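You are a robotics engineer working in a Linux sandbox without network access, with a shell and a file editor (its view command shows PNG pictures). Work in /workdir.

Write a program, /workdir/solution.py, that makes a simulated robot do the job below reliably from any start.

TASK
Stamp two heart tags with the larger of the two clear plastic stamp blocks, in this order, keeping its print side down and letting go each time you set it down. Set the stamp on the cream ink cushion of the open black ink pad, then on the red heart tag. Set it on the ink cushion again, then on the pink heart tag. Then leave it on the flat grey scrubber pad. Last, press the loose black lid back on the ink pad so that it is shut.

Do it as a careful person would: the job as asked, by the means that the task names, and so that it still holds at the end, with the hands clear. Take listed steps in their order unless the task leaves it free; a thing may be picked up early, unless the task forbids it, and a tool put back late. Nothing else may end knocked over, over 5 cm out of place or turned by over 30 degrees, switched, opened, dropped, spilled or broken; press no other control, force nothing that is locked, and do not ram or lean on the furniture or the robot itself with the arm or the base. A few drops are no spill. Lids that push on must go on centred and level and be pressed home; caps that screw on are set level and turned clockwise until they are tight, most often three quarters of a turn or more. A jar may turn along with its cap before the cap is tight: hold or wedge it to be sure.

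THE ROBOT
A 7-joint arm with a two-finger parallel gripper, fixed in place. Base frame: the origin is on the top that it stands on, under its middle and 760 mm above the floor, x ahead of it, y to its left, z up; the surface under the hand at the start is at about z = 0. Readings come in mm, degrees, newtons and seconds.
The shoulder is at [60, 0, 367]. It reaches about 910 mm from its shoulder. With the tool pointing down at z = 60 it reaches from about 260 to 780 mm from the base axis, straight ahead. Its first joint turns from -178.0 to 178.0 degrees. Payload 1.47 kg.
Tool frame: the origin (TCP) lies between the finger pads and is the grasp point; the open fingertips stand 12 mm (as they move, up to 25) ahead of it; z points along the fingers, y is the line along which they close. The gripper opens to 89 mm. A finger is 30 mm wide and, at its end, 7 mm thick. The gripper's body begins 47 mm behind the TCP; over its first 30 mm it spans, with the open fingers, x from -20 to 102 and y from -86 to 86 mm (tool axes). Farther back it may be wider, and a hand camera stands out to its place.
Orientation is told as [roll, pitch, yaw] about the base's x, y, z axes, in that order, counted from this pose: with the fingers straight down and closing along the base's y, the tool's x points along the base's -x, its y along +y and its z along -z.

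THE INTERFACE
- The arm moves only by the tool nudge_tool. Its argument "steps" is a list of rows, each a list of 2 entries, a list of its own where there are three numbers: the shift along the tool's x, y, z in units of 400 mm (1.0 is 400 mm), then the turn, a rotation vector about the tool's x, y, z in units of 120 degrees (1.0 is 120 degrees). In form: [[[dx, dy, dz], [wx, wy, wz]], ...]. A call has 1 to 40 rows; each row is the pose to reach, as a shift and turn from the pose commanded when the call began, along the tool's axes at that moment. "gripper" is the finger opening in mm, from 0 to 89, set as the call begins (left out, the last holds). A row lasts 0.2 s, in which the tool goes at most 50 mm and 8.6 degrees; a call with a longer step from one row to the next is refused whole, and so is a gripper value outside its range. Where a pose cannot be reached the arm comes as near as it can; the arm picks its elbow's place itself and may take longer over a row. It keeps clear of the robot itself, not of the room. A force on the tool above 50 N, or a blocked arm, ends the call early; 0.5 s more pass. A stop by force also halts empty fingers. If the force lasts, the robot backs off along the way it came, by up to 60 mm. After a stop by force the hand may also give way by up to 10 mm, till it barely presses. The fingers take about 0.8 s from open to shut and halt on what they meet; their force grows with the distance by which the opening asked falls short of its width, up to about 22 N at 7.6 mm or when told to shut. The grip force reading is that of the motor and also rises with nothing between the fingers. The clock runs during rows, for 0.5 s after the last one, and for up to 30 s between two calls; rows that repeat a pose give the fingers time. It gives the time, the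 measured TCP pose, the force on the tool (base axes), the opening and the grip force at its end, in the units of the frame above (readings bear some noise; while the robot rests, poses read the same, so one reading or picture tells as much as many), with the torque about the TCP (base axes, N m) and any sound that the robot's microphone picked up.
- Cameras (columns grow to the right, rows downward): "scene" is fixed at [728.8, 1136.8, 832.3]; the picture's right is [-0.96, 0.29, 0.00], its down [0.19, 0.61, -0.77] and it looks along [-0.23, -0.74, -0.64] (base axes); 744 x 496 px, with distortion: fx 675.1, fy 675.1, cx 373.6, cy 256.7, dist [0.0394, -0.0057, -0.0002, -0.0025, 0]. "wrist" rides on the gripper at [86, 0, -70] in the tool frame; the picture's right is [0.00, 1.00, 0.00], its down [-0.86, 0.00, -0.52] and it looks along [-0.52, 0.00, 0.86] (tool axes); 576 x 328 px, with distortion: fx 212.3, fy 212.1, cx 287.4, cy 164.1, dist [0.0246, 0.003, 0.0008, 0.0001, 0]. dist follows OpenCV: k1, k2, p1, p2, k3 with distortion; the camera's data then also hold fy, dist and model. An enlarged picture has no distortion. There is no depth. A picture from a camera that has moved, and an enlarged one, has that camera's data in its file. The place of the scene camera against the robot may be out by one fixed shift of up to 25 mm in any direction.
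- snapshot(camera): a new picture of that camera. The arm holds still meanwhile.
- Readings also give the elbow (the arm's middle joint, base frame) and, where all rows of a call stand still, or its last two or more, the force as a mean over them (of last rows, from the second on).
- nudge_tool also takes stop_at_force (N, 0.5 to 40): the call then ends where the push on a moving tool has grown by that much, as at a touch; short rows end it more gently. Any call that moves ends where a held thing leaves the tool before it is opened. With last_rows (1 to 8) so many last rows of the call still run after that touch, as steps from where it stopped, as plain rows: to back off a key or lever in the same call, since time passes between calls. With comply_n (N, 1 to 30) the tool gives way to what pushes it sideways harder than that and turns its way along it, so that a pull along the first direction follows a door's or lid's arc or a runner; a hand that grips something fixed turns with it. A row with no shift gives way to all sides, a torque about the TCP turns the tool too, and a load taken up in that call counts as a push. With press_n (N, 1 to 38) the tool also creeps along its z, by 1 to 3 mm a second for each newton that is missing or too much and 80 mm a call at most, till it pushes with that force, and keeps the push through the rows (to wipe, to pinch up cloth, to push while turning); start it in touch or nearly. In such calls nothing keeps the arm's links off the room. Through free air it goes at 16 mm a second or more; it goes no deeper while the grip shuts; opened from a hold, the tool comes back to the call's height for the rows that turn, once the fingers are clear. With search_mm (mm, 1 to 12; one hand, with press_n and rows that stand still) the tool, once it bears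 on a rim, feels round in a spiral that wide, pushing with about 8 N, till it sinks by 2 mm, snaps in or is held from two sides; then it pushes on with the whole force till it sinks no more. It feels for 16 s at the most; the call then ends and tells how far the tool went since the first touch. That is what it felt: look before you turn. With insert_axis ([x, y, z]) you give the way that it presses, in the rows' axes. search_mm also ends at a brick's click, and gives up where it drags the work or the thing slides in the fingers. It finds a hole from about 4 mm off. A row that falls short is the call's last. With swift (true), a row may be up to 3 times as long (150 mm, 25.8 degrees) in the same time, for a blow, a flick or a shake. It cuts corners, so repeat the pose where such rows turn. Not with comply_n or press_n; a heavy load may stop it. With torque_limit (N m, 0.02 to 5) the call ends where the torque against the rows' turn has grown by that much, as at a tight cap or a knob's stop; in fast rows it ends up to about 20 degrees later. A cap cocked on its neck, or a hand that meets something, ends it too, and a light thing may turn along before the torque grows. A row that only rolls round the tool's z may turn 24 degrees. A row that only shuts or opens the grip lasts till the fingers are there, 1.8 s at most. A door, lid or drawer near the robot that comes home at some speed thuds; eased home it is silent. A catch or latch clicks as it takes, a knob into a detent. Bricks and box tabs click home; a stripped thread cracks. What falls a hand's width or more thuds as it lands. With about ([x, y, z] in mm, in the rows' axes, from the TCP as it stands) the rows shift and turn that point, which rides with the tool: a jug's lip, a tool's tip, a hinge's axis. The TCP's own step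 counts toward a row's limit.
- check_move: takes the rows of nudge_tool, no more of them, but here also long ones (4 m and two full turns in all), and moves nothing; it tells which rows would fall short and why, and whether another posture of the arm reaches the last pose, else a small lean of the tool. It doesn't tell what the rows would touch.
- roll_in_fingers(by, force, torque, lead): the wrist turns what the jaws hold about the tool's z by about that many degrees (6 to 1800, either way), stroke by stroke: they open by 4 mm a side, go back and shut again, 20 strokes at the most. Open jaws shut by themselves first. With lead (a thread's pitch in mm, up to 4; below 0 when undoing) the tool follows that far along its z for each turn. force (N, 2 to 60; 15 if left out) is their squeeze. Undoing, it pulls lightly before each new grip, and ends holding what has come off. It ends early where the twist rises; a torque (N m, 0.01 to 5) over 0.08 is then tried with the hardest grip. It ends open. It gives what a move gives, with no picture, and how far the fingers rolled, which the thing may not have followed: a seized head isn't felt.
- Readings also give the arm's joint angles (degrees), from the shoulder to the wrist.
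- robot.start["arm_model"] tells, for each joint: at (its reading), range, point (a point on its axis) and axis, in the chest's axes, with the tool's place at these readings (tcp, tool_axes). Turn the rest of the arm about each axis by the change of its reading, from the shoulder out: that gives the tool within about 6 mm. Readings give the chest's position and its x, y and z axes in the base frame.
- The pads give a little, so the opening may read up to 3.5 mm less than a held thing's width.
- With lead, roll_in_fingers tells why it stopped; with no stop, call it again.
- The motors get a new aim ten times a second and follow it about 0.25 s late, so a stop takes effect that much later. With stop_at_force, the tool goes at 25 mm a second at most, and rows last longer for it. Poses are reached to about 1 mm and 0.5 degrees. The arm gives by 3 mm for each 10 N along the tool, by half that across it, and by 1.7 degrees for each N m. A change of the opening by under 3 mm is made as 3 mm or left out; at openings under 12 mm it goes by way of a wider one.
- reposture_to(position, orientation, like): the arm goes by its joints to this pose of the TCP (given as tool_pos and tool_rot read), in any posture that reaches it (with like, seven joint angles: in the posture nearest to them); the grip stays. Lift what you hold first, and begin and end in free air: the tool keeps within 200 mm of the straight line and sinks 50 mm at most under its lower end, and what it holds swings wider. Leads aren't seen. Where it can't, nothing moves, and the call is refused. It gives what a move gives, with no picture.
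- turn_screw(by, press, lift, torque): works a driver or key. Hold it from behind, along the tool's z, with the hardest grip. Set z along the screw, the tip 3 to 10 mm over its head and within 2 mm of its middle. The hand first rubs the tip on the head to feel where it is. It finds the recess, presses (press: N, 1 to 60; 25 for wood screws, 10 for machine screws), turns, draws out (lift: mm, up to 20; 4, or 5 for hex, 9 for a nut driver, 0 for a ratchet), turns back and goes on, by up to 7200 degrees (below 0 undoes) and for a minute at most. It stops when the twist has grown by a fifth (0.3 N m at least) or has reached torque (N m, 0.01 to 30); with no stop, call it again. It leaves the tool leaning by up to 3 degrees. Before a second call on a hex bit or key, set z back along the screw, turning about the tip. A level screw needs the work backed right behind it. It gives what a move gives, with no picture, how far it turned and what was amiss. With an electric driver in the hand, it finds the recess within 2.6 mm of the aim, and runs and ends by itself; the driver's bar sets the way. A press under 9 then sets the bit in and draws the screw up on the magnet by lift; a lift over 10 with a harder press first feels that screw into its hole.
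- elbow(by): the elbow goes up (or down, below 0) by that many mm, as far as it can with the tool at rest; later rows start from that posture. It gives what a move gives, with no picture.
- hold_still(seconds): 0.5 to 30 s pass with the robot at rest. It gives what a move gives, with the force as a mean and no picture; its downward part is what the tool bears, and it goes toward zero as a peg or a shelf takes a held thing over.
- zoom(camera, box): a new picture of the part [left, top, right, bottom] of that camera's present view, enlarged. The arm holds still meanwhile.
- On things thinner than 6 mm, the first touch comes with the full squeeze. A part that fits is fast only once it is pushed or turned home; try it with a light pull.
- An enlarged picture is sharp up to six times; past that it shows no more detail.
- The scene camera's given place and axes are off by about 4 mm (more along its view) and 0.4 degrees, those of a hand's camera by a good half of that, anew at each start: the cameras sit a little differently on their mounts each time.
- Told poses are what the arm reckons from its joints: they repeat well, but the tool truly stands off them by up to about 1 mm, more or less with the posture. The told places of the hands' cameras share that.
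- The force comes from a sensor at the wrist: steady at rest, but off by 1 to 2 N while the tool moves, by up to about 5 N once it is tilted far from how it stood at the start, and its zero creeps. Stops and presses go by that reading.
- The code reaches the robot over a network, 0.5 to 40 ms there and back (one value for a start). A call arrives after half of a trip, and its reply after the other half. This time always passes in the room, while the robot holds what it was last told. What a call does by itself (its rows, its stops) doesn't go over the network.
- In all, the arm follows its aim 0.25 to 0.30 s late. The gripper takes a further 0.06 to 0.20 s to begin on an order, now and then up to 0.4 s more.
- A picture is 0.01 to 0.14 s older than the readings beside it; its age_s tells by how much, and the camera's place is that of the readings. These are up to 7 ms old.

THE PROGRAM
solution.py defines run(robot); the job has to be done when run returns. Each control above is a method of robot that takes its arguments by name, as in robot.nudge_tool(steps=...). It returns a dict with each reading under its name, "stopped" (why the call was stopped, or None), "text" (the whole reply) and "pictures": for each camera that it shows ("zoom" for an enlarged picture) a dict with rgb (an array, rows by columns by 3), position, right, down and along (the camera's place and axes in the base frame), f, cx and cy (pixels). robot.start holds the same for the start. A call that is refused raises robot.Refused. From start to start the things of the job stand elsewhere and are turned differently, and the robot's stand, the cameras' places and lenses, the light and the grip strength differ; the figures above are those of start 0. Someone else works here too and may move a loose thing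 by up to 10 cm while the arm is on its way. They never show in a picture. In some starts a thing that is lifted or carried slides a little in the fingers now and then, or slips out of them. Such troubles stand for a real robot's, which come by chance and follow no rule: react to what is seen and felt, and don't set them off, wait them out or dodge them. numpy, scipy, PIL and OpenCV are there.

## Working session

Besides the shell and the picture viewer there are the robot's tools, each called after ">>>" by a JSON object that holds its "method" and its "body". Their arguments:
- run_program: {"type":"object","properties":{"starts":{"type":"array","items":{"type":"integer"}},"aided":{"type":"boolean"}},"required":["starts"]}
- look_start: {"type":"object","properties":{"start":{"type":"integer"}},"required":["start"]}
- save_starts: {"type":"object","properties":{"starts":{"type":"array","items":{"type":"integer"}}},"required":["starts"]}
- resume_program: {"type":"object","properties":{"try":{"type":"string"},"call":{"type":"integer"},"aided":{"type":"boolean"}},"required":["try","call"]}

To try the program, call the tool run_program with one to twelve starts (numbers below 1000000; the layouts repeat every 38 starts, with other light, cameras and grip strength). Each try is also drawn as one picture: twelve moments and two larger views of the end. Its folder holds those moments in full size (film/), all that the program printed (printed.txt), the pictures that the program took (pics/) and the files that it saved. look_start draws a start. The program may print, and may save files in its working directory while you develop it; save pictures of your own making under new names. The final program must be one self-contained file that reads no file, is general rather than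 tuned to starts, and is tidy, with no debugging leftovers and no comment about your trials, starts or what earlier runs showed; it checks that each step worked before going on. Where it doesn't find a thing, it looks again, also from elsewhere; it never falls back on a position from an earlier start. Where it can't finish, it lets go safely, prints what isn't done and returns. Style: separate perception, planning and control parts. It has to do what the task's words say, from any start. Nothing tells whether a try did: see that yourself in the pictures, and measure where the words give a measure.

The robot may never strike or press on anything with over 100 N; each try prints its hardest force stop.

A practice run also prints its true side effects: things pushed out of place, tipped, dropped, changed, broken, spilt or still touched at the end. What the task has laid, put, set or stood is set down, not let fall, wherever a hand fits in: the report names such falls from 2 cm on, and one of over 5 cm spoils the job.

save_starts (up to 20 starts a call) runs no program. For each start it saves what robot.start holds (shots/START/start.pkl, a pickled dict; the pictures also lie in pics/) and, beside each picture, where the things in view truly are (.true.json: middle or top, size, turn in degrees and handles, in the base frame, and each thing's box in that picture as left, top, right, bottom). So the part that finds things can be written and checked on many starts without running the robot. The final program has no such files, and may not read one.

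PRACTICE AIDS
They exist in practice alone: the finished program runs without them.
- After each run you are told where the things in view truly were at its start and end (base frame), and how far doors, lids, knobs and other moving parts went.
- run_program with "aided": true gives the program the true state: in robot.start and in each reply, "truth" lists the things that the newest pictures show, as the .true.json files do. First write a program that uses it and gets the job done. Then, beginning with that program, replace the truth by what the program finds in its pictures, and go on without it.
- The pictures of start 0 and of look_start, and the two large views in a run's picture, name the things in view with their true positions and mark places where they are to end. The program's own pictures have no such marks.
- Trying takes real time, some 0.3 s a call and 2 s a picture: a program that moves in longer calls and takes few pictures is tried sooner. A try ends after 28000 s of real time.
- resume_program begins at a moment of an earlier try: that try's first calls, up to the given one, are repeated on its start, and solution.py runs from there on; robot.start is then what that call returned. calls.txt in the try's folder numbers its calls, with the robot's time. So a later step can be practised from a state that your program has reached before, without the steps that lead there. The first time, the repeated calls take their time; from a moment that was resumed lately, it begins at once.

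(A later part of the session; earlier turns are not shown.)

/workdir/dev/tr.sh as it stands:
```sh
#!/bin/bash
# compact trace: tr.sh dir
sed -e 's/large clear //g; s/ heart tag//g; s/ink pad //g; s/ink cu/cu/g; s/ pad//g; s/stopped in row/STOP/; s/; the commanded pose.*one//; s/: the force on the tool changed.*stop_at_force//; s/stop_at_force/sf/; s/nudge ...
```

```bash
cd /workdir && for s in 2 4 7; do echo "--- $s"; dev/tr.sh 011_start$s 200 | grep -E "^##|gripper.: 50" | sed "s/'centre'://; s/'yaw'://; s/## //; s/rows5 {'gripper': 50.0}//; s/J\[.*//" | awk '!(/^seen/ && last ~ /^seen/ && substr($0,index($0,"truth"))==substr(last,index(last,"truth")) && 0){print; last=$0}' | grep -v 'seen lid' | cut -c1-130; done
```

```text
--- 2
seen stamp[579.3 106.7 f3.0 y32.2 s0.75] truth { [581.0 107.0 10.0]  -58.0 'tilt': 0}
40 t41.4  -> [579.5 106.6 26.3] [-0.2 0.3 -170.4] F[0.2 -0.3 0.5] g59.9/25 
DROP stamp on cushion at [-43. 11.]
seen stamp[420.0 468.3 f7.9 y37.5 t13.9,-8.9 s0.76] truth { [419.0 467.0 12.0]  -9.0 'tilt': 17}
seen stamp[420.2 468.0 f8.0 y37.5 t15.1,-8.6 s0.74] truth { [419.0 467.0 12.0]  -9.0 'tilt': 17}
52 t69.3  -> [416.0 460.9 32.6] [-0.2 17.4 -119.9] F[-0.2 -0.8 0.6] g59.9/25 
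DROP stamp on cushion at [-6. 36.]
seen stamp[429.1 524.2 f8.7 y37.5 t-8.3,-14.8 s0.82] truth { [427.0 525.0 12.0]  -7.0 'tilt': 17}
seen stamp[429.3 524.0 f8.2 y37.5 t-8.1,-15.0 s0.80] truth { [427.0 525.0 12.0]  -7.0 'tilt': 17}
64 t94.0  -> [422.1 527.2 34.8] [-0.6 11.8 150.2] F[-0.4 0.0 1.1] g59.9/25 
DROP stamp on cushion at [-60. 18.]
seen stamp[420.0 470.5 f8.2 y19.0 t12.3,-12.6 s0.73] truth { [418.0 469.0 12.0]  63.0 'tilt': 18}
seen stamp[420.0 470.5 f9.1 y19.0 t12.0,-14.1 s0.78] truth { [418.0 469.0 12.0]  63.0 'tilt': 18}
76 t119.9  -> [413.9 464.9 34.0] [0.2 18.5 -138.5] F[-0.4 -0.3 0.8] g60.5/26 
DROP stamp on cushion at [-13. 54.]
seen stamp[409.5 525.0 f5.1 y22.5 t-3.6,-9.4 s0.77] truth { [408.0 525.0 9.0]  66.0 'tilt': 9}
seen stamp[410.2 524.2 f5.4 y22.5 t-4.2,-9.0 s0.81] truth { [408.0 525.0 9.0]  66.0 'tilt': 9}
89 t147.4  -> [406.1 526.4 31.0] [4.1 8.9 -179.9] F[-0.1 -0.5 0.6] g60.5/26 
DROP stamp on scrubber at [ 3. 46.]
seen stamp[295.3 390.3 f16.0 y15.0 t1.0,1.0 s0.78] truth { [296.0 391.0 21.0]  107.0 'tilt': 0}
seen stamp[295.3 390.1 f14.7 y15.0 t-0.1,-0.7 s0.81] truth { [296.0 391.0 21.0]  107.0 'tilt': 0}
102 t172.2  -> [294.6 390.7 38.1] [0.8 0.1 -97.4] F[0.1 -0.3 0.5] g59.9/25 
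DROP stamp on scrubber at [12. 54.]
seen stamp[295.4 403.2 f15.9 y-4.0 t-0.6,2.0 s0.71] truth { [295.0 404.0 21.0]  89.0 'tilt': 0}
seen stamp[295.4 403.0 f15.1 y0.0 t-0.6,0.6 s0.72] truth { [295.0 404.0 21.0]  89.0 'tilt': 0}
115 t195.0  -> [296.0 402.7 38.8] [-0.4 -0.9 -112.8] F[0.0 -0.3 0.4] g59.9/24 
DROP stamp on scrubber at [ 2. 63.]
seen stamp[297.0 429.3 f6.4 y33.5 t-13.4,8.1 s0.75] truth { [297.0 430.0 12.0]  81.0 'tilt': 15}
seen stamp[296.7 428.3 f6.7 y37.5 t-15.3,4.5 s0.72] truth { [297.0 430.0 12.0]  81.0 'tilt': 15}
127 t217.0  -> [298.8 435.7 33.5] [3.8 -7.6 -119.9] F[-0.3 -0.3 -0.1] g60.5/27 
DROP stamp on scrubber at [ -2. -72.]
seen stamp[404.8 314.7 f3.8 y0.0 t1.0,-1.2 s0.84] truth { [404.0 314.0 7.0]  88.0 'tilt': 0}
seen stamp[405.4 312.3 f3.8 y-1.1 s0.79] truth { [404.0 314.0 7.0]  88.0 'tilt': 0}
140 t240.1  -> [405.6 312.3 29.5] [0.1 -10.2 156.4] F[-0.2 -0.3 0.6] g59.9/25 
seen stamp[259.4 354.0 f14.0 y22.5 s0.77] truth { [259.0 354.0 21.0]  157.0 'tilt': 0}
--- 4
seen stamp[524.0 155.4 f3.0 y32.2 s0.75] truth { [526.0 156.0 10.0]  167.0 'tilt': 0}
37 t39.3  -> [524.2 155.3 25.9] [-0.1 0.1 -170.3] F[0.2 -0.1 0.7] g60.1/25 
DROP stamp on cushion at [10. 28.]
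seen stamp[487.6 445.7 f8.6 y11.5 t16.9,-2.1 s0.75] truth { [487.0 443.0 13.0]  -171.0 'tilt': 18}
seen stamp[487.6 444.9 f8.8 y11.5 t17.3,-2.5 s0.75] truth { [487.0 443.0 13.0]  -171.0 'tilt': 18}
50 t67.1  -> [486.3 436.7 34.5] [-1.0 17.7 -101.1] F[-0.1 -0.5 1.1] g60.4/27 
DROP stamp on cushion at [51. 15.]
seen stamp[447.0 478.2 f7.4 y30.0 t-2.1,-15.9 s0.79] truth { [445.0 479.0 12.0]  166.0 'tilt': 16}
seen stamp[447.2 478.2 f8.6 y30.0 t-2.1,-16.7 s0.76] truth { [445.0 479.0 12.0]  166.0 'tilt': 16}
62 t90.6  -> [439.0 479.0 35.2] [4.4 11.6 -172.1] F[0.5 -0.4 0.6] g60.1/25 
DROP stamp on cushion at [60. 17.]
seen stamp[437.2 474.9 f6.2 y7.5 t-1.5,-13.7 s0.79] truth { [436.0 475.0 11.0]  -171.0 'tilt': 14}
seen stamp[437.0 474.7 f6.5 y7.5 t-2.8,-14.2 s0.78] truth { [436.0 475.0 11.0]  -171.0 'tilt': 14}
76 t116.3  -> [431.1 475.2 32.6] [-0.7 14.2 164.7] F[0.2 0.0 0.7] g60.1/26 
DROP stamp on cushion at [69. -8.]
seen stamp[433.3 504.3 f2.6 y15.0 t-2.6,-5.9 s0.78] truth { [434.0 505.0 7.0]  -120.0 'tilt': 6}
seen stamp[434.1 504.3 f3.2 y15.0 t0.1,-4.2 s0.82] truth { [434.0 505.0 7.0]  -120.0 'tilt': 6}
88 t141.8  -> [431.7 504.6 31.1] [-0.7 12.3 172.5] F[0.5 -0.5 0.4] g60.1/25 
DROP stamp on scrubber at [-15. -46.]
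seen stamp[468.3 319.5 f7.6 y22.5 t0.7,15.7 s0.70] truth { [470.0 319.0 12.0]  -113.0 'tilt': 16}
seen stamp[466.3 319.5 f5.3 y22.5 t0.2,17.7 s0.67] truth { [470.0 319.0 12.0]  -113.0 'tilt': 16}
101 t167.0  -> [474.8 319.2 30.8] [-0.4 -13.5 179.9] F[0.3 -0.1 0.2] g60.1/26 
DROP stamp on scrubber at [-74. -16.]
seen stamp[418.8 241.6 f7.1 y11.5 t13.7,-0.9 s0.77] truth { [418.0 240.0 11.0]  -78.0 'tilt': 14}
seen stamp[418.8 242.0 f7.6 y11.0 t14.7,-0.4 s0.74] truth { [418.0 240.0 11.0]  -78.0 'tilt': 14}
113 t191.8  -> [418.4 235.2 32.6] [-2.3 14.4 -101.9] F[0.3 -0.9 0.6] g60.1/26 
DROP stamp on scrubber at [ 10. -63.]
seen stamp[475.1 336.2 f6.8 y30.0 t1.1,13.6 s0.73] truth { [477.0 335.0 11.0]  -105.0 'tilt': 14}
seen stamp[474.6 335.4 f5.7 y30.0 t1.0,12.9 s0.66] truth { [477.0 335.0 11.0]  -105.0 'tilt': 14}
125 t215.8  -> [480.4 335.1 32.7] [-2.5 -8.7 -172.4] F[0.2 -0.4 1.0] g60.1/25 
DROP stamp on scrubber at [15. 72.]
seen stamp[339.0 347.3 f7.4 y7.5 t-0.6,-14.9 s0.77] truth { [338.0 348.0 11.0]  -83.0 'tilt': 14}
seen stamp[339.2 347.1 f7.6 y7.5 t-1.2,-15.3 s0.79] truth { [338.0 348.0 11.0]  -83.0 'tilt': 14}
138 t240.2  -> [331.6 347.9 32.9] [-2.8 15.3 164.6] F[0.3 -0.6 1.2] g60.1/25 
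seen stamp[404.9 330.2 f14.0 y5.2 s0.79] truth { [407.0 331.0 21.0]  -39.0 'tilt': 0}
--- 7
seen stamp[472.8 114.6 f3.0 y18.0 s0.78] truth { [473.0 115.0 10.0]  154.0 'tilt': 0}
39 t40.5  -> [472.7 114.6 26.6] [-0.1 0.2 175.5] F[-0.1 -0.1 0.6] g59.9/25 
DROP stamp on cushion at [ 4. 28.]
seen stamp[405.6 385.8 f4.9 y11.0 t12.4,-5.2 s0.80] truth { [405.0 385.0 11.0]  -171.0 'tilt': 14}
seen stamp[406.4 386.4 f7.3 y7.5 t13.6,-5.8 s0.80] truth { [405.0 385.0 11.0]  -171.0 'tilt': 14}
51 t69.5  -> [404.5 380.2 33.5] [1.8 14.7 -104.8] F[0.1 0.2 1.3] g60.3/27 
DROP stamp on cushion at [ 0. 36.]
seen stamp[418.1 392.2 f8.1 y-4.0 t16.5,-7.8 s0.80] truth { [417.0 390.0 13.0]  175.0 'tilt': 18}
seen stamp[418.3 392.4 f8.4 y-4.0 t16.7,-7.7 s0.79] truth { [417.0 390.0 13.0]  175.0 'tilt': 18}
63 t91.4  -> [415.8 384.2 34.7] [-1.0 13.4 -116.6] F[-0.1 0.5 0.6] g59.9/25 
DROP stamp on cushion at [-10. 46.]
seen stamp[428.4 378.9 f6.7 y37.5 t13.1,-6.4 s0.81] truth { [427.0 377.0 11.0]  172.0 'tilt': 15}
seen stamp[428.4 378.3 f6.2 y37.5 t13.2,-7.0 s0.78] truth { [427.0 377.0 11.0]  172.0 'tilt': 15}
75 t112.8  -> [425.0 372.7 32.0] [-0.4 14.9 -120.2] F[0.0 0.0 0.6] g59.9/25 
DROP stamp on cushion at [-10. 54.]
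seen stamp[422.4 373.3 f4.5 y0.0 t10.2,-4.7 s0.83] truth { [421.0 372.0 9.0]  179.0 'tilt': 10}
seen stamp[422.6 373.3 f5.3 y0.0 t10.6,-4.7 s0.80] truth { [421.0 372.0 9.0]  179.0 'tilt': 10}
87 t134.3  -> [420.4 368.5 31.0] [0.3 11.4 -112.4] F[-0.1 0.5 0.3] g60.3/26 
DROP stamp on scrubber at [-66. 11.]
seen stamp[172.0 327.7 f10.0 y0.0 t8.3,-16.1 s0.78] truth { [169.0 325.0 13.0]  -179.0 'tilt': 18}
seen stamp[171.9 326.0 f8.7 y0.0 t7.1,-16.4 s0.79] truth { [169.0 325.0 13.0]  -179.0 'tilt': 18}
99 t160.6  -> [164.9 323.0 34.4] [-0.2 17.9 -157.3] F[-0.5 0.4 0.8] g60.3/25 
DROP stamp on scrubber at [-74. -10.]
seen stamp[175.1 311.7 f8.1 y22.5 t4.8,-15.1 s0.78] truth { [172.0 311.0 12.0]  -156.0 'tilt': 15}
seen stamp[174.2 312.3 f7.4 y22.5 t5.2,-14.2 s0.78] truth { [172.0 311.0 12.0]  -156.0 'tilt': 15}
112 t188.1  -> [166.8 309.9 33.8] [14.2 0.3 -90.7] F[-0.2 0.3 0.9] g59.9/26 
DROP stamp on scrubber at [-83. -11.]
seen stamp[174.4 307.5 f8.4 y4.0 t5.8,-14.9 s0.74] truth { [172.0 306.0 12.0]  -177.0 'tilt': 15}
seen stamp[174.0 307.1 f7.3 y4.0 t6.4,-15.1 s0.77] truth { [172.0 306.0 12.0]  -177.0 'tilt': 15}
124 t211.5  -> [166.8 303.9 34.4] [16.5 -5.7 -65.2] F[-0.1 0.5 0.4] g59.9/25 
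DROP stamp on scrubber at [ -5. -72.]
seen stamp[272.3 274.4 f3.0 y7.5 t8.8,2.8 s0.78] truth { [272.0 274.0 9.0]  143.0 'tilt': 10}
seen stamp[272.5 274.6 f3.8 y7.5 t9.2,1.9 s0.77] truth { [272.0 274.0 9.0]  143.0 'tilt': 10}
136 t234.7  -> [273.7 269.8 31.0] [-4.2 3.5 -104.8] F[0.2 0.1 0.6] g59.9/25 
seen stamp[250.0 347.3 f14.0 y8.6 s0.76] truth { [249.0 348.0 21.0]  143.0 'tilt': 0}
```

```bash
cd /workdir && ls -la . src dev && cat build.sh && cat src/10_head.py src/20_perc.py
```

```text
.:
total 100
drwxr-xr-x  8 agent agent  4096 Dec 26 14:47 .
drwxr-xr-x 22 root  root   4096 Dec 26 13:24 ..
-rwxr-xr-x  1 agent agent   179 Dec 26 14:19 build.sh
drwxr-xr-x  2 agent agent  4096 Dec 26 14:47 dev
drwxr-xr-x  2 agent agent  4096 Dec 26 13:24 pics
drwxr-xr-x 42 agent agent  4096 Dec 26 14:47 runs
drwxr-xr-x 42 agent agent  4096 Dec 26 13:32 shots
-rw-r--r--  1 agent agent 63330 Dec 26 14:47 solution.py
drwxr-xr-x  2 agent agent  4096 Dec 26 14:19 src
drwxr-xr-x  3 agent agent  4096 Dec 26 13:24 start0

dev:
total 117840
drwxr-xr-x 2 agent agent      4096 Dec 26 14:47 .
drwxr-xr-x 8 agent agent      4096 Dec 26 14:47 ..
-rw-r--r-- 1 agent agent    115913 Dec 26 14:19 a.png
-rw-r--r-- 1 agent agent      2065 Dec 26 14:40 an1.py
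-rw-r--r-- 1 agent agent   2145827 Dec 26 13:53 b.png
-rw-r--r-- 1 agent agent      1832 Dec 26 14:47 exp_drop.py
-rw-r--r-- 1 agent agent      2503 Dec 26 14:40 lib0.py
-rw-r--r-- 1 agent agent      2520 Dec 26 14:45 load.py
-rw-r--r-- 1 agent agent      1178 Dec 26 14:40 plate.py
-rw-r--r-- 1 agent agent   3313174 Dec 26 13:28 s0.png
-rw-r--r-- 1 agent agent   3426575 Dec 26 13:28 s1.png
-rw-r--r-- 1 agent agent   3359806 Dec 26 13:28 s2.png
-rw-r--r-- 1 agent agent       523 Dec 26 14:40 sheet.py
-rw-r--r-- 1 agent agent 108181113 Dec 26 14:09 stamps.pkl
-rw-r--r-- 1 agent agent       334 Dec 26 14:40 sub.py
-rw-r--r-- 1 agent agent       780 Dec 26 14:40 t1.py
-rw-r--r-- 1 agent agent       831 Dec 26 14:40 t10.py
-rw-r--r-- 1 agent agent      1088 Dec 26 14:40 t11.py
-rw-r--r-- 1 agent agent       538 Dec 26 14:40 t12.py
-rw-r--r-- 1 agent agent      2053 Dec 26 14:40 t13.py
-rw-r--r-- 1 agent agent      1518 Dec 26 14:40 t14.py
-rw-r--r-- 1 agent agent       483 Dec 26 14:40 t2.py
-rw-r--r-- 1 agent agent      2579 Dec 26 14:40 t20.py
-rw-r--r-- 1 agent agent       947 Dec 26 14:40 t21.py
-rw-r--r-- 1 agent agent      2032 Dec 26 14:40 t3.py
-rw-r--r-- 1 agent agent      1061 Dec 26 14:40 t4.py
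-rw-r--r-- 1 agent agent       341 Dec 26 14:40 t5.py
-rw-r--r-- 1 agent agent      1952 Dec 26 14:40 t6.py
-rw-r--r-- 1 agent agent      1809 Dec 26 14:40 t7.py
-rw-r--r-- 1 agent agent      1190 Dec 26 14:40 t8.py
-rw-r--r-- 1 agent agent      1273 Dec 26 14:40 t9.py
-rwxr-xr-x 1 agent agent       446 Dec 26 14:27 tr.sh
-rw-r--r-- 1 agent agent      2033 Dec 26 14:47 trace.py

src:
total 80
drwxr-xr-x 2 agent agent  4096 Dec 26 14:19 .
drwxr-xr-x 8 agent agent  4096 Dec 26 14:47 ..
-rw-r--r-- 1 agent agent  8711 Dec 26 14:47 10_head.py
-rw-r--r-- 1 agent agent 21409 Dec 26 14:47 20_perc.py
-rw-r--r-- 1 agent agent 11086 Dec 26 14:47 30_plan.py
-rw-r--r-- 1 agent agent  4598 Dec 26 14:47 40_control.py
-rw-r--r-- 1 agent agent 13647 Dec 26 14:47 50_job.py
#!/bin/bash
cd /workdir; cat src/*.py > solution.py; [ "$1" = dev ] && cat dev/trace.py >> solution.py; python3 -m py_compile solution.py && wc -l solution.py; rm -rf __pycache__
"""Stamp two heart tags with the large clear stamp, park it on the scrubber and shut the ink pad.

Lengths are in mm, angles in degrees and forces in N, in the robot's base frame unless noted.
A tool pose is [x, y, z, yaw, lean, roll]: yaw is the heading of the hand camera's side of the
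tool, lean tips the fingers towards that side and roll tips them to the left of it.
"""
from copy import copy
from dataclasses import dataclass, replace
from functools import cached_property
from itertools import product

import cv2
import numpy as np
from scipy import ndimage, optimize, signal, sparse
from scipy.sparse.csgraph import dijkstra
from scipy.spatial.transform import Rotation

# ======================================================================================
# The robot and the things
# ======================================================================================

X, Y, Z, YAW, LEAN, ROLL = range(6)
TOOL_AT_ZERO = np.diag([-1.0, 1.0, -1.0])       # tool axes where tool_rot reads zero
SHOULDER = np.array([60.0, 0.0, 367.0])
WRIST_BEHIND_TCP, WRIST_OFF_AXIS = 247.0, 76.0
WRIST_FOLDED, WRIST_STRETCHED = 137.0, 649.0    # its least and greatest distance from the shoulder
PLATE_CENTRE, PLATE_SIZE, PLATE_TOP = (0.0, 45.0), (270.0, 360.0), 118.0
CAMERA_IN_TOOL = np.array([86.0, 0.0, -70.0])
WIDE_OPEN, FINGER_HALF_WIDTH = 89.0, 15.0

MAT_TOP = 3.0
LOW_CLUTTER, TALL_CLUTTER = 20.0, 62.0          # heights taken for whatever else lies about
LID_SIZE, LID_HEIGHT = (94.0, 65.0), 11.0
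CUSHION_SIZE, CUSHION_TOP = (76.6, 51.5), 14.0
PAD_RIM, PAD_SHUT = 10.3, 5.8                   # the lid's lower edge on the rim and pressed home
FELT_SIZE, SCRUBBER_SIZE, SCRUBBER_TOP = (128.0, 88.0), (140.0, 100.0), 14.0
STAMP_RIMS = ((4.0, 30.7), (12.0, 31.3))        # height and mean radius of the block's two rims


def wrap(angle, period=360.0):
    return (angle + period / 2) % period - period / 2


def heading(angle):
    return np.array([np.cos(np.radians(angle)), np.sin(np.radians(angle))])


def turned(points, angle):
    """Flat points turned counter-clockwise about the origin."""
    c, s = heading(angle)
    return np.asarray(points) @ np.array([[c, s], [-s, c]])


def azimuth(point):
    return np.degrees(np.arctan2(point[Y] - SHOULDER[Y], point[X] - SHOULDER[X]))


def radius(point):
    return np.hypot(point[X] - SHOULDER[X], point[Y] - SHOULDER[Y])


def at_height(points, z):
    points = np.asarray(points, float)
    return np.concatenate([points, np.full(points.shape[:-1] + (1,), z)], axis=-1)


def tipping(tilt):
    """The turn by a level rotation vector [x, y], as a matrix."""
    return Rotation.from_rotvec([*tilt, 0.0], degrees=True).as_matrix()


def make_pose(xy, z, yaw, lean, roll=0.0):
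    """A pose whose yaw lies within half a turn of straight outward, as the wrist's range does."""
    return np.array([xy[X], xy[Y], z, azimuth(xy) + wrap(yaw - azimuth(xy)), lean, roll], float)


def swivel(pose):
    return pose[YAW] - azimuth(pose)


def shifted(pose, ahead=0.0, up=0.0, left=0.0):
    """The pose moved level towards its camera side, up and to the left."""
    return pose + np.array([*turned((ahead, left), pose[YAW]), up, 0.0, 0.0, 0.0])


def tool_axes(pose):
    turn = Rotation.from_euler("ZYX", [pose[YAW], -pose[LEAN], pose[ROLL]], degrees=True)
    return turn.as_matrix() * [1, -1, -1]


def pose_from(position, axes):
    yaw, pitch, roll = Rotation.from_matrix(axes * [1, -1, -1]).as_euler("ZYX", degrees=True)
    return make_pose(position, position[Z], yaw, -pitch, roll)


def tip_reach(opening):
    """How far the fingertips stand ahead of the TCP at an opening."""
    return float(np.interp(opening, [0, 20, 40, 62, 70, 80, 89],
                           [24.2, 25.1, 24.0, 20.5, 18.6, 15.6, 12.2]))


def tip_drop(opening, lean):
    """How far the fingertips' lowest corner hangs under the TCP."""
    c, s = heading(lean)
    return tip_reach(opening) * c + FINGER_HALF_WIDTH * abs(s)


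def box_corners(xs, ys, zs):
    return np.array(list(product(xs, ys, zs)), float)


def rounded_rectangle(size, corner, inset=0.0):
    """Outline of a rectangle with round corners, drawn in by inset."""
    core = np.array(size) / 2 - corner
    return np.array([core * signs + (corner - inset) * heading(90 * quarter + angle)
                     for quarter, signs in enumerate([(1, 1), (-1, 1), (-1, -1), (1, -1)])
                     for angle in np.linspace(0, 90, 5)])


def rounded_block(size, corner, bottom, top, fillet):
    """Points whose convex hull is a block with round corners and a round top edge."""
    rings = [at_height(rounded_rectangle(size, corner), bottom)]
    for c, s in map(heading, (0, 30, 60, 90)):
        rings.append(at_height(rounded_rectangle(size, corner, fillet * (1 - c)), top - fillet * (1 - s)))
    return np.vstack(rings)


def heart_outline():
    half = np.array([(0, -18.7), (5, -15), (10, -10.5), (14.5, -5.2), (18, 0.5), (19.4, 5.5),
                     (18.5, 11), (15, 14.8), (10.5, 16), (7, 15.8), (4.5, 19.2), (0, 20.7)])
    return np.vstack([half, half[-2:0:-1] * [-1, 1]])


def scallop(mean_radius, depth=1.35, count=192):
    """Points and normal directions (radians) of the stamp block's eight-lobed rim."""
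    phi = np.linspace(0, 2 * np.pi, count, endpoint=False)
    r = mean_radius + depth * np.cos(8 * phi)
    normal = phi + np.arctan2(8 * depth * np.sin(8 * phi), r)
    return np.column_stack([r * np.cos(phi), r * np.sin(phi)]), normal


@dataclass(frozen=True, eq=False)
class Grip:
    """How the fingers take a thing."""
    width: float            # opening that holds it
    turn: float             # the tool's yaw against the thing's
    leans: tuple            # leans at which the pads still have a good hold
    belly: float = 0.0      # height of the underside over the foot


@dataclass(frozen=True, eq=False)
class Kind:
    """What a thing looks like from above."""
    name: str
    face: np.ndarray        # outline of what it is told by
    footprint: np.ndarray   # outline of the whole thing
    height: float
    period: float           # the turn after which it looks the same
    sure: float             # least score of a true match in an enlarged picture
    rests_at: float = 0.0   # usual height of its foot
    colour: str = ""
    surround: str = ""      # colour round the face; "" for anything but its own
    body: np.ndarray = None  # convex shape whose outline can be measured finely
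    grip: Grip = None

    @property
    def extent(self):
        return float(np.linalg.norm(self.footprint, axis=1).max())


PAD_OUTLINE = rounded_rectangle(LID_SIZE, 4.4)
STAMP_OUTLINE = scallop(31.3, count=48)[0]

STAMP = Kind("large clear stamp", STAMP_OUTLINE, STAMP_OUTLINE, 13.0, 45, 0.55, MAT_TOP,
             grip=Grip(60.0, 22.5, (0, 4, 8, 12, 15, 18, -5, -10), 3.0))
LID = Kind("ink pad lid", PAD_OUTLINE, PAD_OUTLINE, LID_HEIGHT, 180, 0.6, colour="black",
           body=rounded_block(LID_SIZE, 4.4, 0.0, LID_HEIGHT, 2.4),
           grip=Grip(65.0, 0.0, (0, 4, 8, 12, 16, 20, 24, 28, -5, -10, -15)))
CUSHION = Kind("ink cushion", rounded_rectangle(CUSHION_SIZE, 1.4), PAD_OUTLINE, CUSHION_TOP, 180, 0.45,
               colour="cream", surround="dark",
               body=rounded_block(CUSHION_SIZE, 1.4, PAD_RIM, CUSHION_TOP, 0.3))
SCRUBBER = Kind("scrubber pad", rounded_rectangle(FELT_SIZE, 3), rounded_rectangle(SCRUBBER_SIZE, 6),
                SCRUBBER_TOP, 180, 0.7, colour="grey", surround="light")
RED_TAG = Kind("red heart tag", heart_outline(), heart_outline(), 0.3, 360, 0.65, MAT_TOP, "red")
PINK_TAG = Kind("pink heart tag", heart_outline(), heart_outline(), 0.3, 360, 0.6, MAT_TOP, "pink")
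KINDS = (STAMP, LID, CUSHION, SCRUBBER, RED_TAG, PINK_TAG)


@dataclass(frozen=True, eq=False)
class Sighting:
    """Where a thing was seen."""
    kind: Kind
    xy: np.ndarray
    foot: float
    yaw: float
    score: float = 0.0
    tilt: tuple = (0.0, 0.0)    # level rotation vector by which it leans

    @property
    def base(self):
        return at_height(self.xy, self.foot)

    @property
    def leaning(self):
        return np.hypot(*self.tilt) > 4

    @property
    def top(self):
        return self.foot + self.kind.height

    def distance(self, other):
        return float(np.linalg.norm(self.xy - other.xy))

    def outline(self, margin=0.0):
        points = self.kind.footprint
        points = points * (1 + margin / np.linalg.norm(points, axis=1, keepdims=True))
        return turned(points, self.yaw) + self.xy

    def solid(self, margin=0.0):
        """Points whose convex hull holds the thing."""
        return np.vstack([at_height(self.outline(margin), z) for z in (self.foot, self.top)])


# ======================================================================================
# Perception
# ======================================================================================

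def ramp(values, zero, one):
    return np.clip((values - zero) / (one - zero), 0, 1)


def band(values, low, high, soft):
    return ramp(values, low - soft, low) * ramp(values, high + soft, high)


def ground_grid(centre, half, step):
    """Flat points of a square grid, rows along y and columns along x."""
    ticks = np.arange(-np.ceil(half / step), np.ceil(half / step) + 1) * step
    return np.stack(np.meshgrid(centre[X] + ticks, centre[Y] + ticks), axis=-1)


def fill_hull(image, pixels, value):
    corners = np.round(np.clip(pixels, -5000, 5000)).astype(np.int32)
    return cv2.fillConvexPoly(image, cv2.convexHull(corners), value)


def white_balance(picture):
    """Channel gains that make the bright, nearly neutral table top grey."""
    pixels = cv2.blur(picture["rgb"], (5, 5)).reshape(-1, 3) + 1.0
    pale = pixels[(pixels.min(1) > 0.75 * pixels.max(1)) & (pixels.max(1) < 250)]
    table = np.median(pale[pale[:, 1] >= np.median(pale[:, 1])], axis=0)
    return table[1] / table


def finger_hulls(opening):
    """For each finger, points (tool frame) whose hull covers it and its links."""
    inner, tip = opening / 2, tip_reach(opening)
    finger = np.vstack([box_corners((-17, 17), (inner - 2, inner + 9), (tip + 2,)),
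                        box_corners((-17, 17), (inner - 4, inner + 14), (tip - 30,)),
                        box_corners((-12, 12), (inner - 4, 68), (-42,))])
    return [finger, finger * [1, -1, 1]]


class View:
    """A picture, its camera and the pixels that the hand does not hide."""

    def __init__(self, picture, shift=(0, 0, 0), gains=(1, 1, 1), hidden_by=()):
        self.origin = np.asarray(picture["position"], float) + shift
        self.axes = np.array([picture["right"], picture["down"], picture["along"]], float)
        self.focal = np.array([picture["f"], picture.get("fy", picture["f"])], float)
        self.centre = np.array([picture["cx"], picture["cy"]], float)
        self.dist = picture.get("dist", np.zeros(5))
        self.rgb = picture["rgb"].astype(np.float32) * np.float32(gains)
        self.seen = np.ones(self.rgb.shape[:2], np.float32)
        self.seen[:3] = 0
        for part in hidden_by:
            fill_hull(self.seen, self.project(part), 0)

    def project(self, points):
        local = (points - self.origin) @ self.axes.T
        flat = local[..., :2] / np.maximum(local[..., 2:], 1.0)
        x, y = np.moveaxis(np.clip(flat, -4, 4), -1, 0)
        k1, k2, p1, p2, k3 = self.dist
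        rr = x * x + y * y
        gain = 1 + rr * (k1 + rr * (k2 + rr * k3))
        return np.stack([x * gain + 2 * p1 * x * y + p2 * (rr + 2 * x * x),
                         y * gain + 2 * p2 * x * y + p1 * (rr + 2 * y * y)],
                        axis=-1) * self.focal + self.centre

    def tipped(self, pivot, tilt):
        """The same view in a frame in which what leans by tilt about the pivot lies level."""
        view = copy(self)
        view.origin, view.axes = pivot + (self.origin - pivot) @ tipping(tilt), self.axes @ tipping(tilt)
        return view

    def pixel_size(self, point):
        return float((point - self.origin) @ self.axes[2] / self.focal[0])
< truncated lines 360-414 >
...flat.mean(axis=2), 1.5 * (flat[..., 0] - flat[..., 2])])
    slope = cv2.Sobel(flat, cv2.CV_32F, 1, 0) + 1j * cv2.Sobel(flat, cv2.CV_32F, 0, 1)
    energy = ndimage.gaussian_filter((np.abs(slope) ** 2).sum(axis=2), 0.75)
    field = ndimage.gaussian_filter((slope ** 2).sum(axis=2), 0.75)
    noise = np.percentile(energy[seen > 0], 20) if seen.any() else 1.0
    return field / (energy + 2 * noise + 1e-6) * ndimage.minimum_filter(seen, 5)


def rim_scores(view, kind, grid, step, foot, yaws):
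    """For each yaw, how well the picture's edges run along the stamp's two lobed rims."""
    reach = int(kind.extent / step) + 2
    scores = np.zeros((len(yaws),) + grid.shape[:2], np.float32)
    for z, size in STAMP_RIMS:
        field = edge_directions(view, grid, step, foot + z)
        points, normals = scallop(size)
        for score, yaw in zip(scores, yaws):
            columns, rows = np.round(turned(points, yaw) / step + reach).astype(int).T
            template = np.zeros((2 * reach + 1, 2 * reach + 1), np.complex64)
            template[rows, columns] = np.exp(-2j * (normals + np.radians(yaw))) / len(points)
            score += correlate(field, template).real / len(STAMP_RIMS)
    return scores


def match(view, kind, centre, search, foot, step, yaws, count=1):
    """The best separate places of a kind within search of centre."""
    grid = ground_grid(centre, search + kind.extent + 8, step)
    scores = (colour_scores if kind.colour else rim_scores)(view, kind, grid, step, foot, yaws)
    best = scores.max(axis=0) * (np.linalg.norm(grid - centre, axis=-1) <= search)
    found = []
    for _ in range(count):
        row, column = np.unravel_index(np.argmax(best), best.shape)
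        found.append(Sighting(kind, grid[row, column], foot, float(yaws[scores[:, row, column].argmax()]),
                              float(best[row, column])))
        best[np.linalg.norm(grid - grid[row, column], axis=-1) < kind.extent] = 0
    return found


def all_turns(kind):
    return np.linspace(0, kind.period, 18 if kind.colour else 6, endpoint=False)


def likely_places(view, kind, centre, search):
    """Places in a plain picture that deserve a closer look, each with the radius to search there.

    The clear stamp hardly shows in a plain picture, so all ground in view is offered, nearest first.
    """
    if kind.colour:
        found = match(view, kind, centre, search, kind.rests_at, 3.0, all_turns(kind), count=3)
        return [(place.xy, 20.0) for place in found if place.score > 0.55 * kind.sure]
    tiles = ground_grid(centre, search, 70.0)
    in_view = view.flatten(view.seen, tiles, kind.rests_at)[1] > 0
    tiles = tiles[in_view & (np.linalg.norm(tiles - centre, axis=-1) <= search + 20)]
    return [(xy, 50.0) for xy in sorted(tiles, key=lambda xy: np.linalg.norm(xy - centre))]


def measure(view, kind, centre, search, foot):
    """The best match of a kind in an enlarged picture."""
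    turns = all_turns(kind)
    rough = match(view, kind, centre, search, foot, 1.5 if kind.colour else 0.6, turns)[0]
    found = match(view, kind, rough.xy, 3, foot, 0.6, rough.yaw + np.linspace(-0.6, 0.6, 9) * turns[1])[0]
    if kind.body is None or found.score < kind.sure:
        return found
    fitted = fit_outline(view, found)
    plausible = fitted.score > 0.6 and abs(fitted.foot - foot) < 25
    return replace(fitted, score=found.score) if plausible else replace(found, score=0.0)


def match_tipped(view, guess, search, step, yaws):
    """The best match in the slanted plane of a guess's foot."""
    found = match(view.tipped(guess.base, guess.tilt), guess.kind, guess.xy, search, guess.foot, step, yaws)[0]
    base = guess.base + tipping(guess.tilt) @ (found.base - guess.base)
    return replace(found, xy=base[:2], foot=base[Z], tilt=guess.tilt)


def refine_tilt(view, guess):
    """The best match near a guess, with height and tilt free."""
    def trial(values):
        return match_tipped(view, replace(guess, foot=values[0], tilt=tuple(values[1:])), 9.0, 0.6,
                            guess.yaw + np.array([-4.0, 0.0, 4.0]))

    start = np.array([guess.foot, *guess.tilt])
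    options = {"initial_simplex": start + 5 * np.eye(4, 3) - 1.25, "maxfev": 50}
    return trial(optimize.minimize(lambda values: -trial(values).score, start, method="Nelder-Mead",
                                   options=options).x)


def measure_leaning(view, kind, centre, search):
    """The best match of a thing that may lie on something or lean on its edge."""
    lies = [(foot, (0.0, 0.0)) for foot in (kind.rests_at, CUSHION_TOP)]
    lies += [(9.0, tuple(angle * heading(way))) for angle in (10, 20) for way in range(0, 360, 45)]
    rough = [match_tipped(view, Sighting(kind, centre, foot, 0.0, 0.0, tilt), search, 1.5 if kind.colour else 0.8,
                          np.linspace(0, kind.period, 24 if kind.colour else 6, endpoint=False))
             for foot, tilt in lies]
    rough = sorted((seen for seen in rough if seen.score > 0.6 * kind.sure), key=lambda seen: -seen.score)
    fine = [refine_tilt(view, seen) for seen in rough[:2]] if kind.body is None else [
        fit_outline(view, seen, upright=False) for seen in rough[:6]]
    fine = [seen for seen in fine if -5 < seen.foot < 30 and np.hypot(*seen.tilt) < 35]
    return max(fine, key=lambda seen: seen.score, default=Sighting(kind, centre, 0.0, 0.0))


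def posed(body, x, y, z, yaw, *tilt):
    return np.column_stack([turned(body[:, :2], yaw), body[:, Z]]) @ tipping(tilt).T + [x, y, z]


def silhouette(view, body, params, count=300):
    """Body points along its outline in the picture, and the outward normals there.

    Only the top edge counts: a wall seen at a grazing angle mirrors the table.
    """
    pixels = view.project(posed(body, *params))
    hull = cv2.convexHull(pixels.astype(np.float32), returnPoints=False).ravel()
    sides = pixels[np.roll(hull, -1)] - pixels[hull]
    lengths = np.linalg.norm(sides, axis=1)
    ends = np.cumsum(lengths)
    along = (np.arange(count) + 0.5) / count * ends[-1]
    side = np.searchsorted(ends, along)
    back = ((ends[side] - along) / lengths[side])[:, None]
    points = back * body[hull[side]] + (1 - back) * body[np.roll(hull, -1)[side]]
    normals = sides[side, ::-1] * [1, -1] / lengths[side, None]
    on_top = points[:, Z] > 0.3 * body[:, Z].min() + 0.7 * body[:, Z].max()
    return points[on_top], normals[on_top]


def nearest_edges(view, pixels, normals, reach, sign):
    """Offsets along the normals to the strongest step in brightness; which tracks are in view,
    and which of them hold a clear step."""
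    grey = view.rgb.mean(axis=2)
    offsets = np.arange(-reach - 2, reach + 2.01, 0.5)
    tracks = (pixels[:, None] + offsets[:, None] * normals[:, None]).astype(np.float32)
    profiles = cv2.remap(cv2.GaussianBlur(grey, (0, 0), 0.8), tracks, None, cv2.INTER_CUBIC)
    slopes = sign * ndimage.gaussian_filter1d(profiles, 1.5, axis=1, order=1)
    peaks = slopes[:, 1:-1].argmax(axis=1) + 1
    before, top, after = (slopes[np.arange(len(peaks)), peaks + k] for k in (-1, 0, 1))
    found = offsets[peaks] + 0.25 * (before - after) / np.minimum(before - 2 * top + after, -1e-6)
    seen = cv2.remap(view.seen, tracks, None, cv2.INTER_LINEAR).min(axis=1) > 0.99
    return found, seen, seen & (top > 0.02 * np.percentile(grey, 90)) & (top >= np.maximum(before, after))


def fit_outline(view, guess, upright=True):
    """Fit the place, the yaw and, unless it is upright, the tilt of a body to its edges in the picture.

    The result is scored by the share of the visible outline that lies on an edge.
    """
    body, sign = guess.kind.body, -1 if guess.kind.surround == "dark" else 1
    params, free, share = np.array([*guess.base, guess.yaw, *guess.tilt]), slice(4 if upright else 6), 0.0
    for reach in (6.0, 4.0, 2.0, 1.0):
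        scale = view.pixel_size(params[:3])
        points, normals = silhouette(view, body, params)
        pixels = view.project(posed(points, *params))
        offsets, seen, sharp = nearest_edges(view, pixels, normals, np.ceil(reach / scale), sign)
        if sharp.sum() < 30:
            return replace(guess, score=0.0)
        edges = pixels + offsets[:, None] * normals

        def misfit(values):
            trial = params.copy()
            trial[free] = values
            return (((view.project(posed(points, *trial)) - edges) * normals).sum(axis=1) * scale)[sharp]

        fit = optimize.least_squares(misfit, params[free], loss="cauchy", f_scale=reach / 5)
        params[free] = fit.x
        share = np.count_nonzero(np.abs(fit.fun) < max(0.5, scale)) / seen.sum()
    return Sighting(guess.kind, params[:2], params[Z], params[YAW], share, tuple(params[4:]))


def camera_shift(axes, sightings, foot):
    """The hand camera's offset (tool frame) that makes one thing, seen with several tool axes,
    stand at one place and at the given foot height; and the worst disagreement left."""
    system = np.vstack([np.hstack([-turn, np.eye(3)[:, :2]]) for turn in axes])
    places = np.concatenate([[*seen.xy, seen.foot - foot] for seen in sightings])
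    solution = np.linalg.lstsq(system, places, rcond=None)[0]
    return solution[:3], float(np.abs(system @ solution - places).max())


MAP_STEP = 5.0
MAP = ground_grid((450.0, 150.0), 500.0, MAP_STEP)


def map_cells(points):
    """Columns and rows of the map, as real numbers."""
    return (np.asarray(points)[..., :2] - MAP[0, 0]) / MAP_STEP


def largest_patch(mask):
    labels = ndimage.label(ndimage.binary_opening(mask, iterations=2))[0]
    return labels == 1 + np.argmax(np.bincount(labels.ravel(), minlength=2)[1:])


def carve(views, masks, z):
    """Map cells through which, at height z, some view sees one of its masked pixels."""
    shown = [np.multiply(*view.flatten(mask, MAP, z)) for view, mask in zip(views, masks)]
    return np.max(shown, axis=0) > 0.5


def map_clutter(views, things):
    """Heights of what lies about apart from the given things, and which map cells are table.

    Space is free where a view sees bare mat or table through it.
    """
    mat_outline = MAP[largest_patch(carve(views, [view.colours["mat"] for view in views], MAT_TOP))]
    mat_outline = cv2.convexHull(mat_outline.astype(np.float32))[:, 0]
    along_edges = np.linspace(mat_outline, np.roll(mat_outline, 1, axis=0), 30, axis=1).reshape(-1, 2)
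    bare = []
    for view in views:
        table = view.colours["table"].copy()
        cv2.fillPoly(table, [view.project(at_height(along_edges, MAT_TOP)).astype(np.int32)], 0)
        ground = cv2.morphologyEx(np.maximum(table, view.colours["mat"]), cv2.MORPH_CLOSE, np.ones((3, 3)))
        for thing in things:
            fill_hull(ground, view.project(thing.solid(margin=8.0)), 1)
        bare.append(ground)
    free_low, free_high = carve(views, bare, MAT_TOP), carve(views, bare, LOW_CLUTTER)
    surface = MAP[largest_patch(ndimage.binary_closing(free_low, iterations=2))]
    on_table = fill_hull(np.zeros(MAP.shape[:2], np.uint8), map_cells(surface), 1) > 0
    inside = ndimage.binary_erosion(on_table, iterations=3)
    heights = np.full(MAP.shape[:2], MAT_TOP, np.float32)
    heights[ndimage.binary_opening(~free_low & inside, np.ones((2, 2)))] = LOW_CLUTTER
    tall = ndimage.binary_opening(~free_high & inside, np.ones((4, 4)))
    heights[ndimage.binary_dilation(tall, iterations=2)] = TALL_CLUTTER
    return heights, on_table


class Eyes:
    """The hand camera."""

    def __init__(self, robot, arm):
        self.robot, self.arm = robot, arm
        self.shift = np.zeros(3)
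        picture = robot.snapshot(camera="wrist")["pictures"]["wrist"]
        self.gains = white_balance(picture)
        self.lens, self.lens_place = View(picture), (arm.position, arm.axes)

    def view(self, picture, masked):
        hand = [part @ self.arm.axes.T + self.arm.position for part in finger_hulls(self.arm.opening)]
        return View(picture, self.arm.axes @ self.shift, self.gains,
                    hand + [thing.solid(margin=3.0) for thing in masked])

    def plain(self, masked=()):
        return self.view(self.robot.snapshot(camera="wrist")["pictures"]["wrist"], masked)

    def enlarged(self, point, half, masked=()):
        """An enlarged view of everything within half of a point, as far as the camera sees it."""
        position, axes = self.lens_place
        ring = at_height([point[:2] + half * heading(angle) for angle in range(0, 360, 30)], point[Z])
        pixels = self.lens.project(((ring - self.arm.position) @ self.arm.axes - self.shift) @ axes.T + position)
        frame = np.array(self.lens.seen.shape[::-1], float)
        low, high = np.clip(pixels.min(axis=0), 0, frame), np.clip(pixels.max(axis=0), 0, frame)
        size = frame * np.clip(((high - low) / frame).max(), 1 / 6, 0.95)
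        corner = np.clip((low + high - size) / 2, 0, frame - size)
        reply = self.robot.zoom(camera="wrist", box=[int(edge) for edge in (*corner, *(corner + size))])
        return self.view(reply["pictures"]["zoom"], masked)

    def inspect(self, kind, xy, search, feet, masked=()):
        """The kind's sighting near a place, at the best of several foot heights, or None."""
        view = self.enlarged(at_height(xy, feet[0] + kind.height), kind.extent + search, masked)
        found = max((measure(view, kind, xy, search, foot) for foot in feet), key=lambda seen: seen.score)
        return found if found.score >= kind.sure else None

    def scan(self, view, kind, centre, search, masked=()):
        """The kind's sighting anywhere within search of centre in the present plain view, or None."""
        feet = (MAT_TOP, CUSHION_TOP) if kind is STAMP else (kind.rests_at,)
        for xy, spread in likely_places(view, kind, centre, search):
            found = self.inspect(kind, xy, spread, feet, masked)
            if found:
                return found
        return None

    def find(self, last, masked=()):
        """A thing where it was last seen or else near there, or None."""
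        return (self.inspect(last.kind, last.xy, 30.0, (last.foot,), masked)
                or self.scan(self.plain(masked), last.kind, last.xy, 125.0, masked))

    def find_leaning(self, last):
        """A thing near where it was last seen, however it lies, or None."""
        view = self.enlarged(at_height(last.xy, CUSHION_TOP), last.kind.extent + 45)
        found = measure_leaning(view, last.kind, last.xy, 45.0)
        return found if found.score >= last.kind.sure else None

    def held(self, expected):
        """The lid in the fingers, or None if it does not show clearly."""
        view = self.enlarged(at_height(expected.xy, expected.top), expected.kind.extent + 14)
        fits = (fit_outline(view, replace(expected, xy=expected.xy + slid * heading(expected.yaw)), upright=False)
                for slid in (0.0, 7.0, -7.0))
        return next((fit for fit in fits if fit.score > 0.75), None)
```

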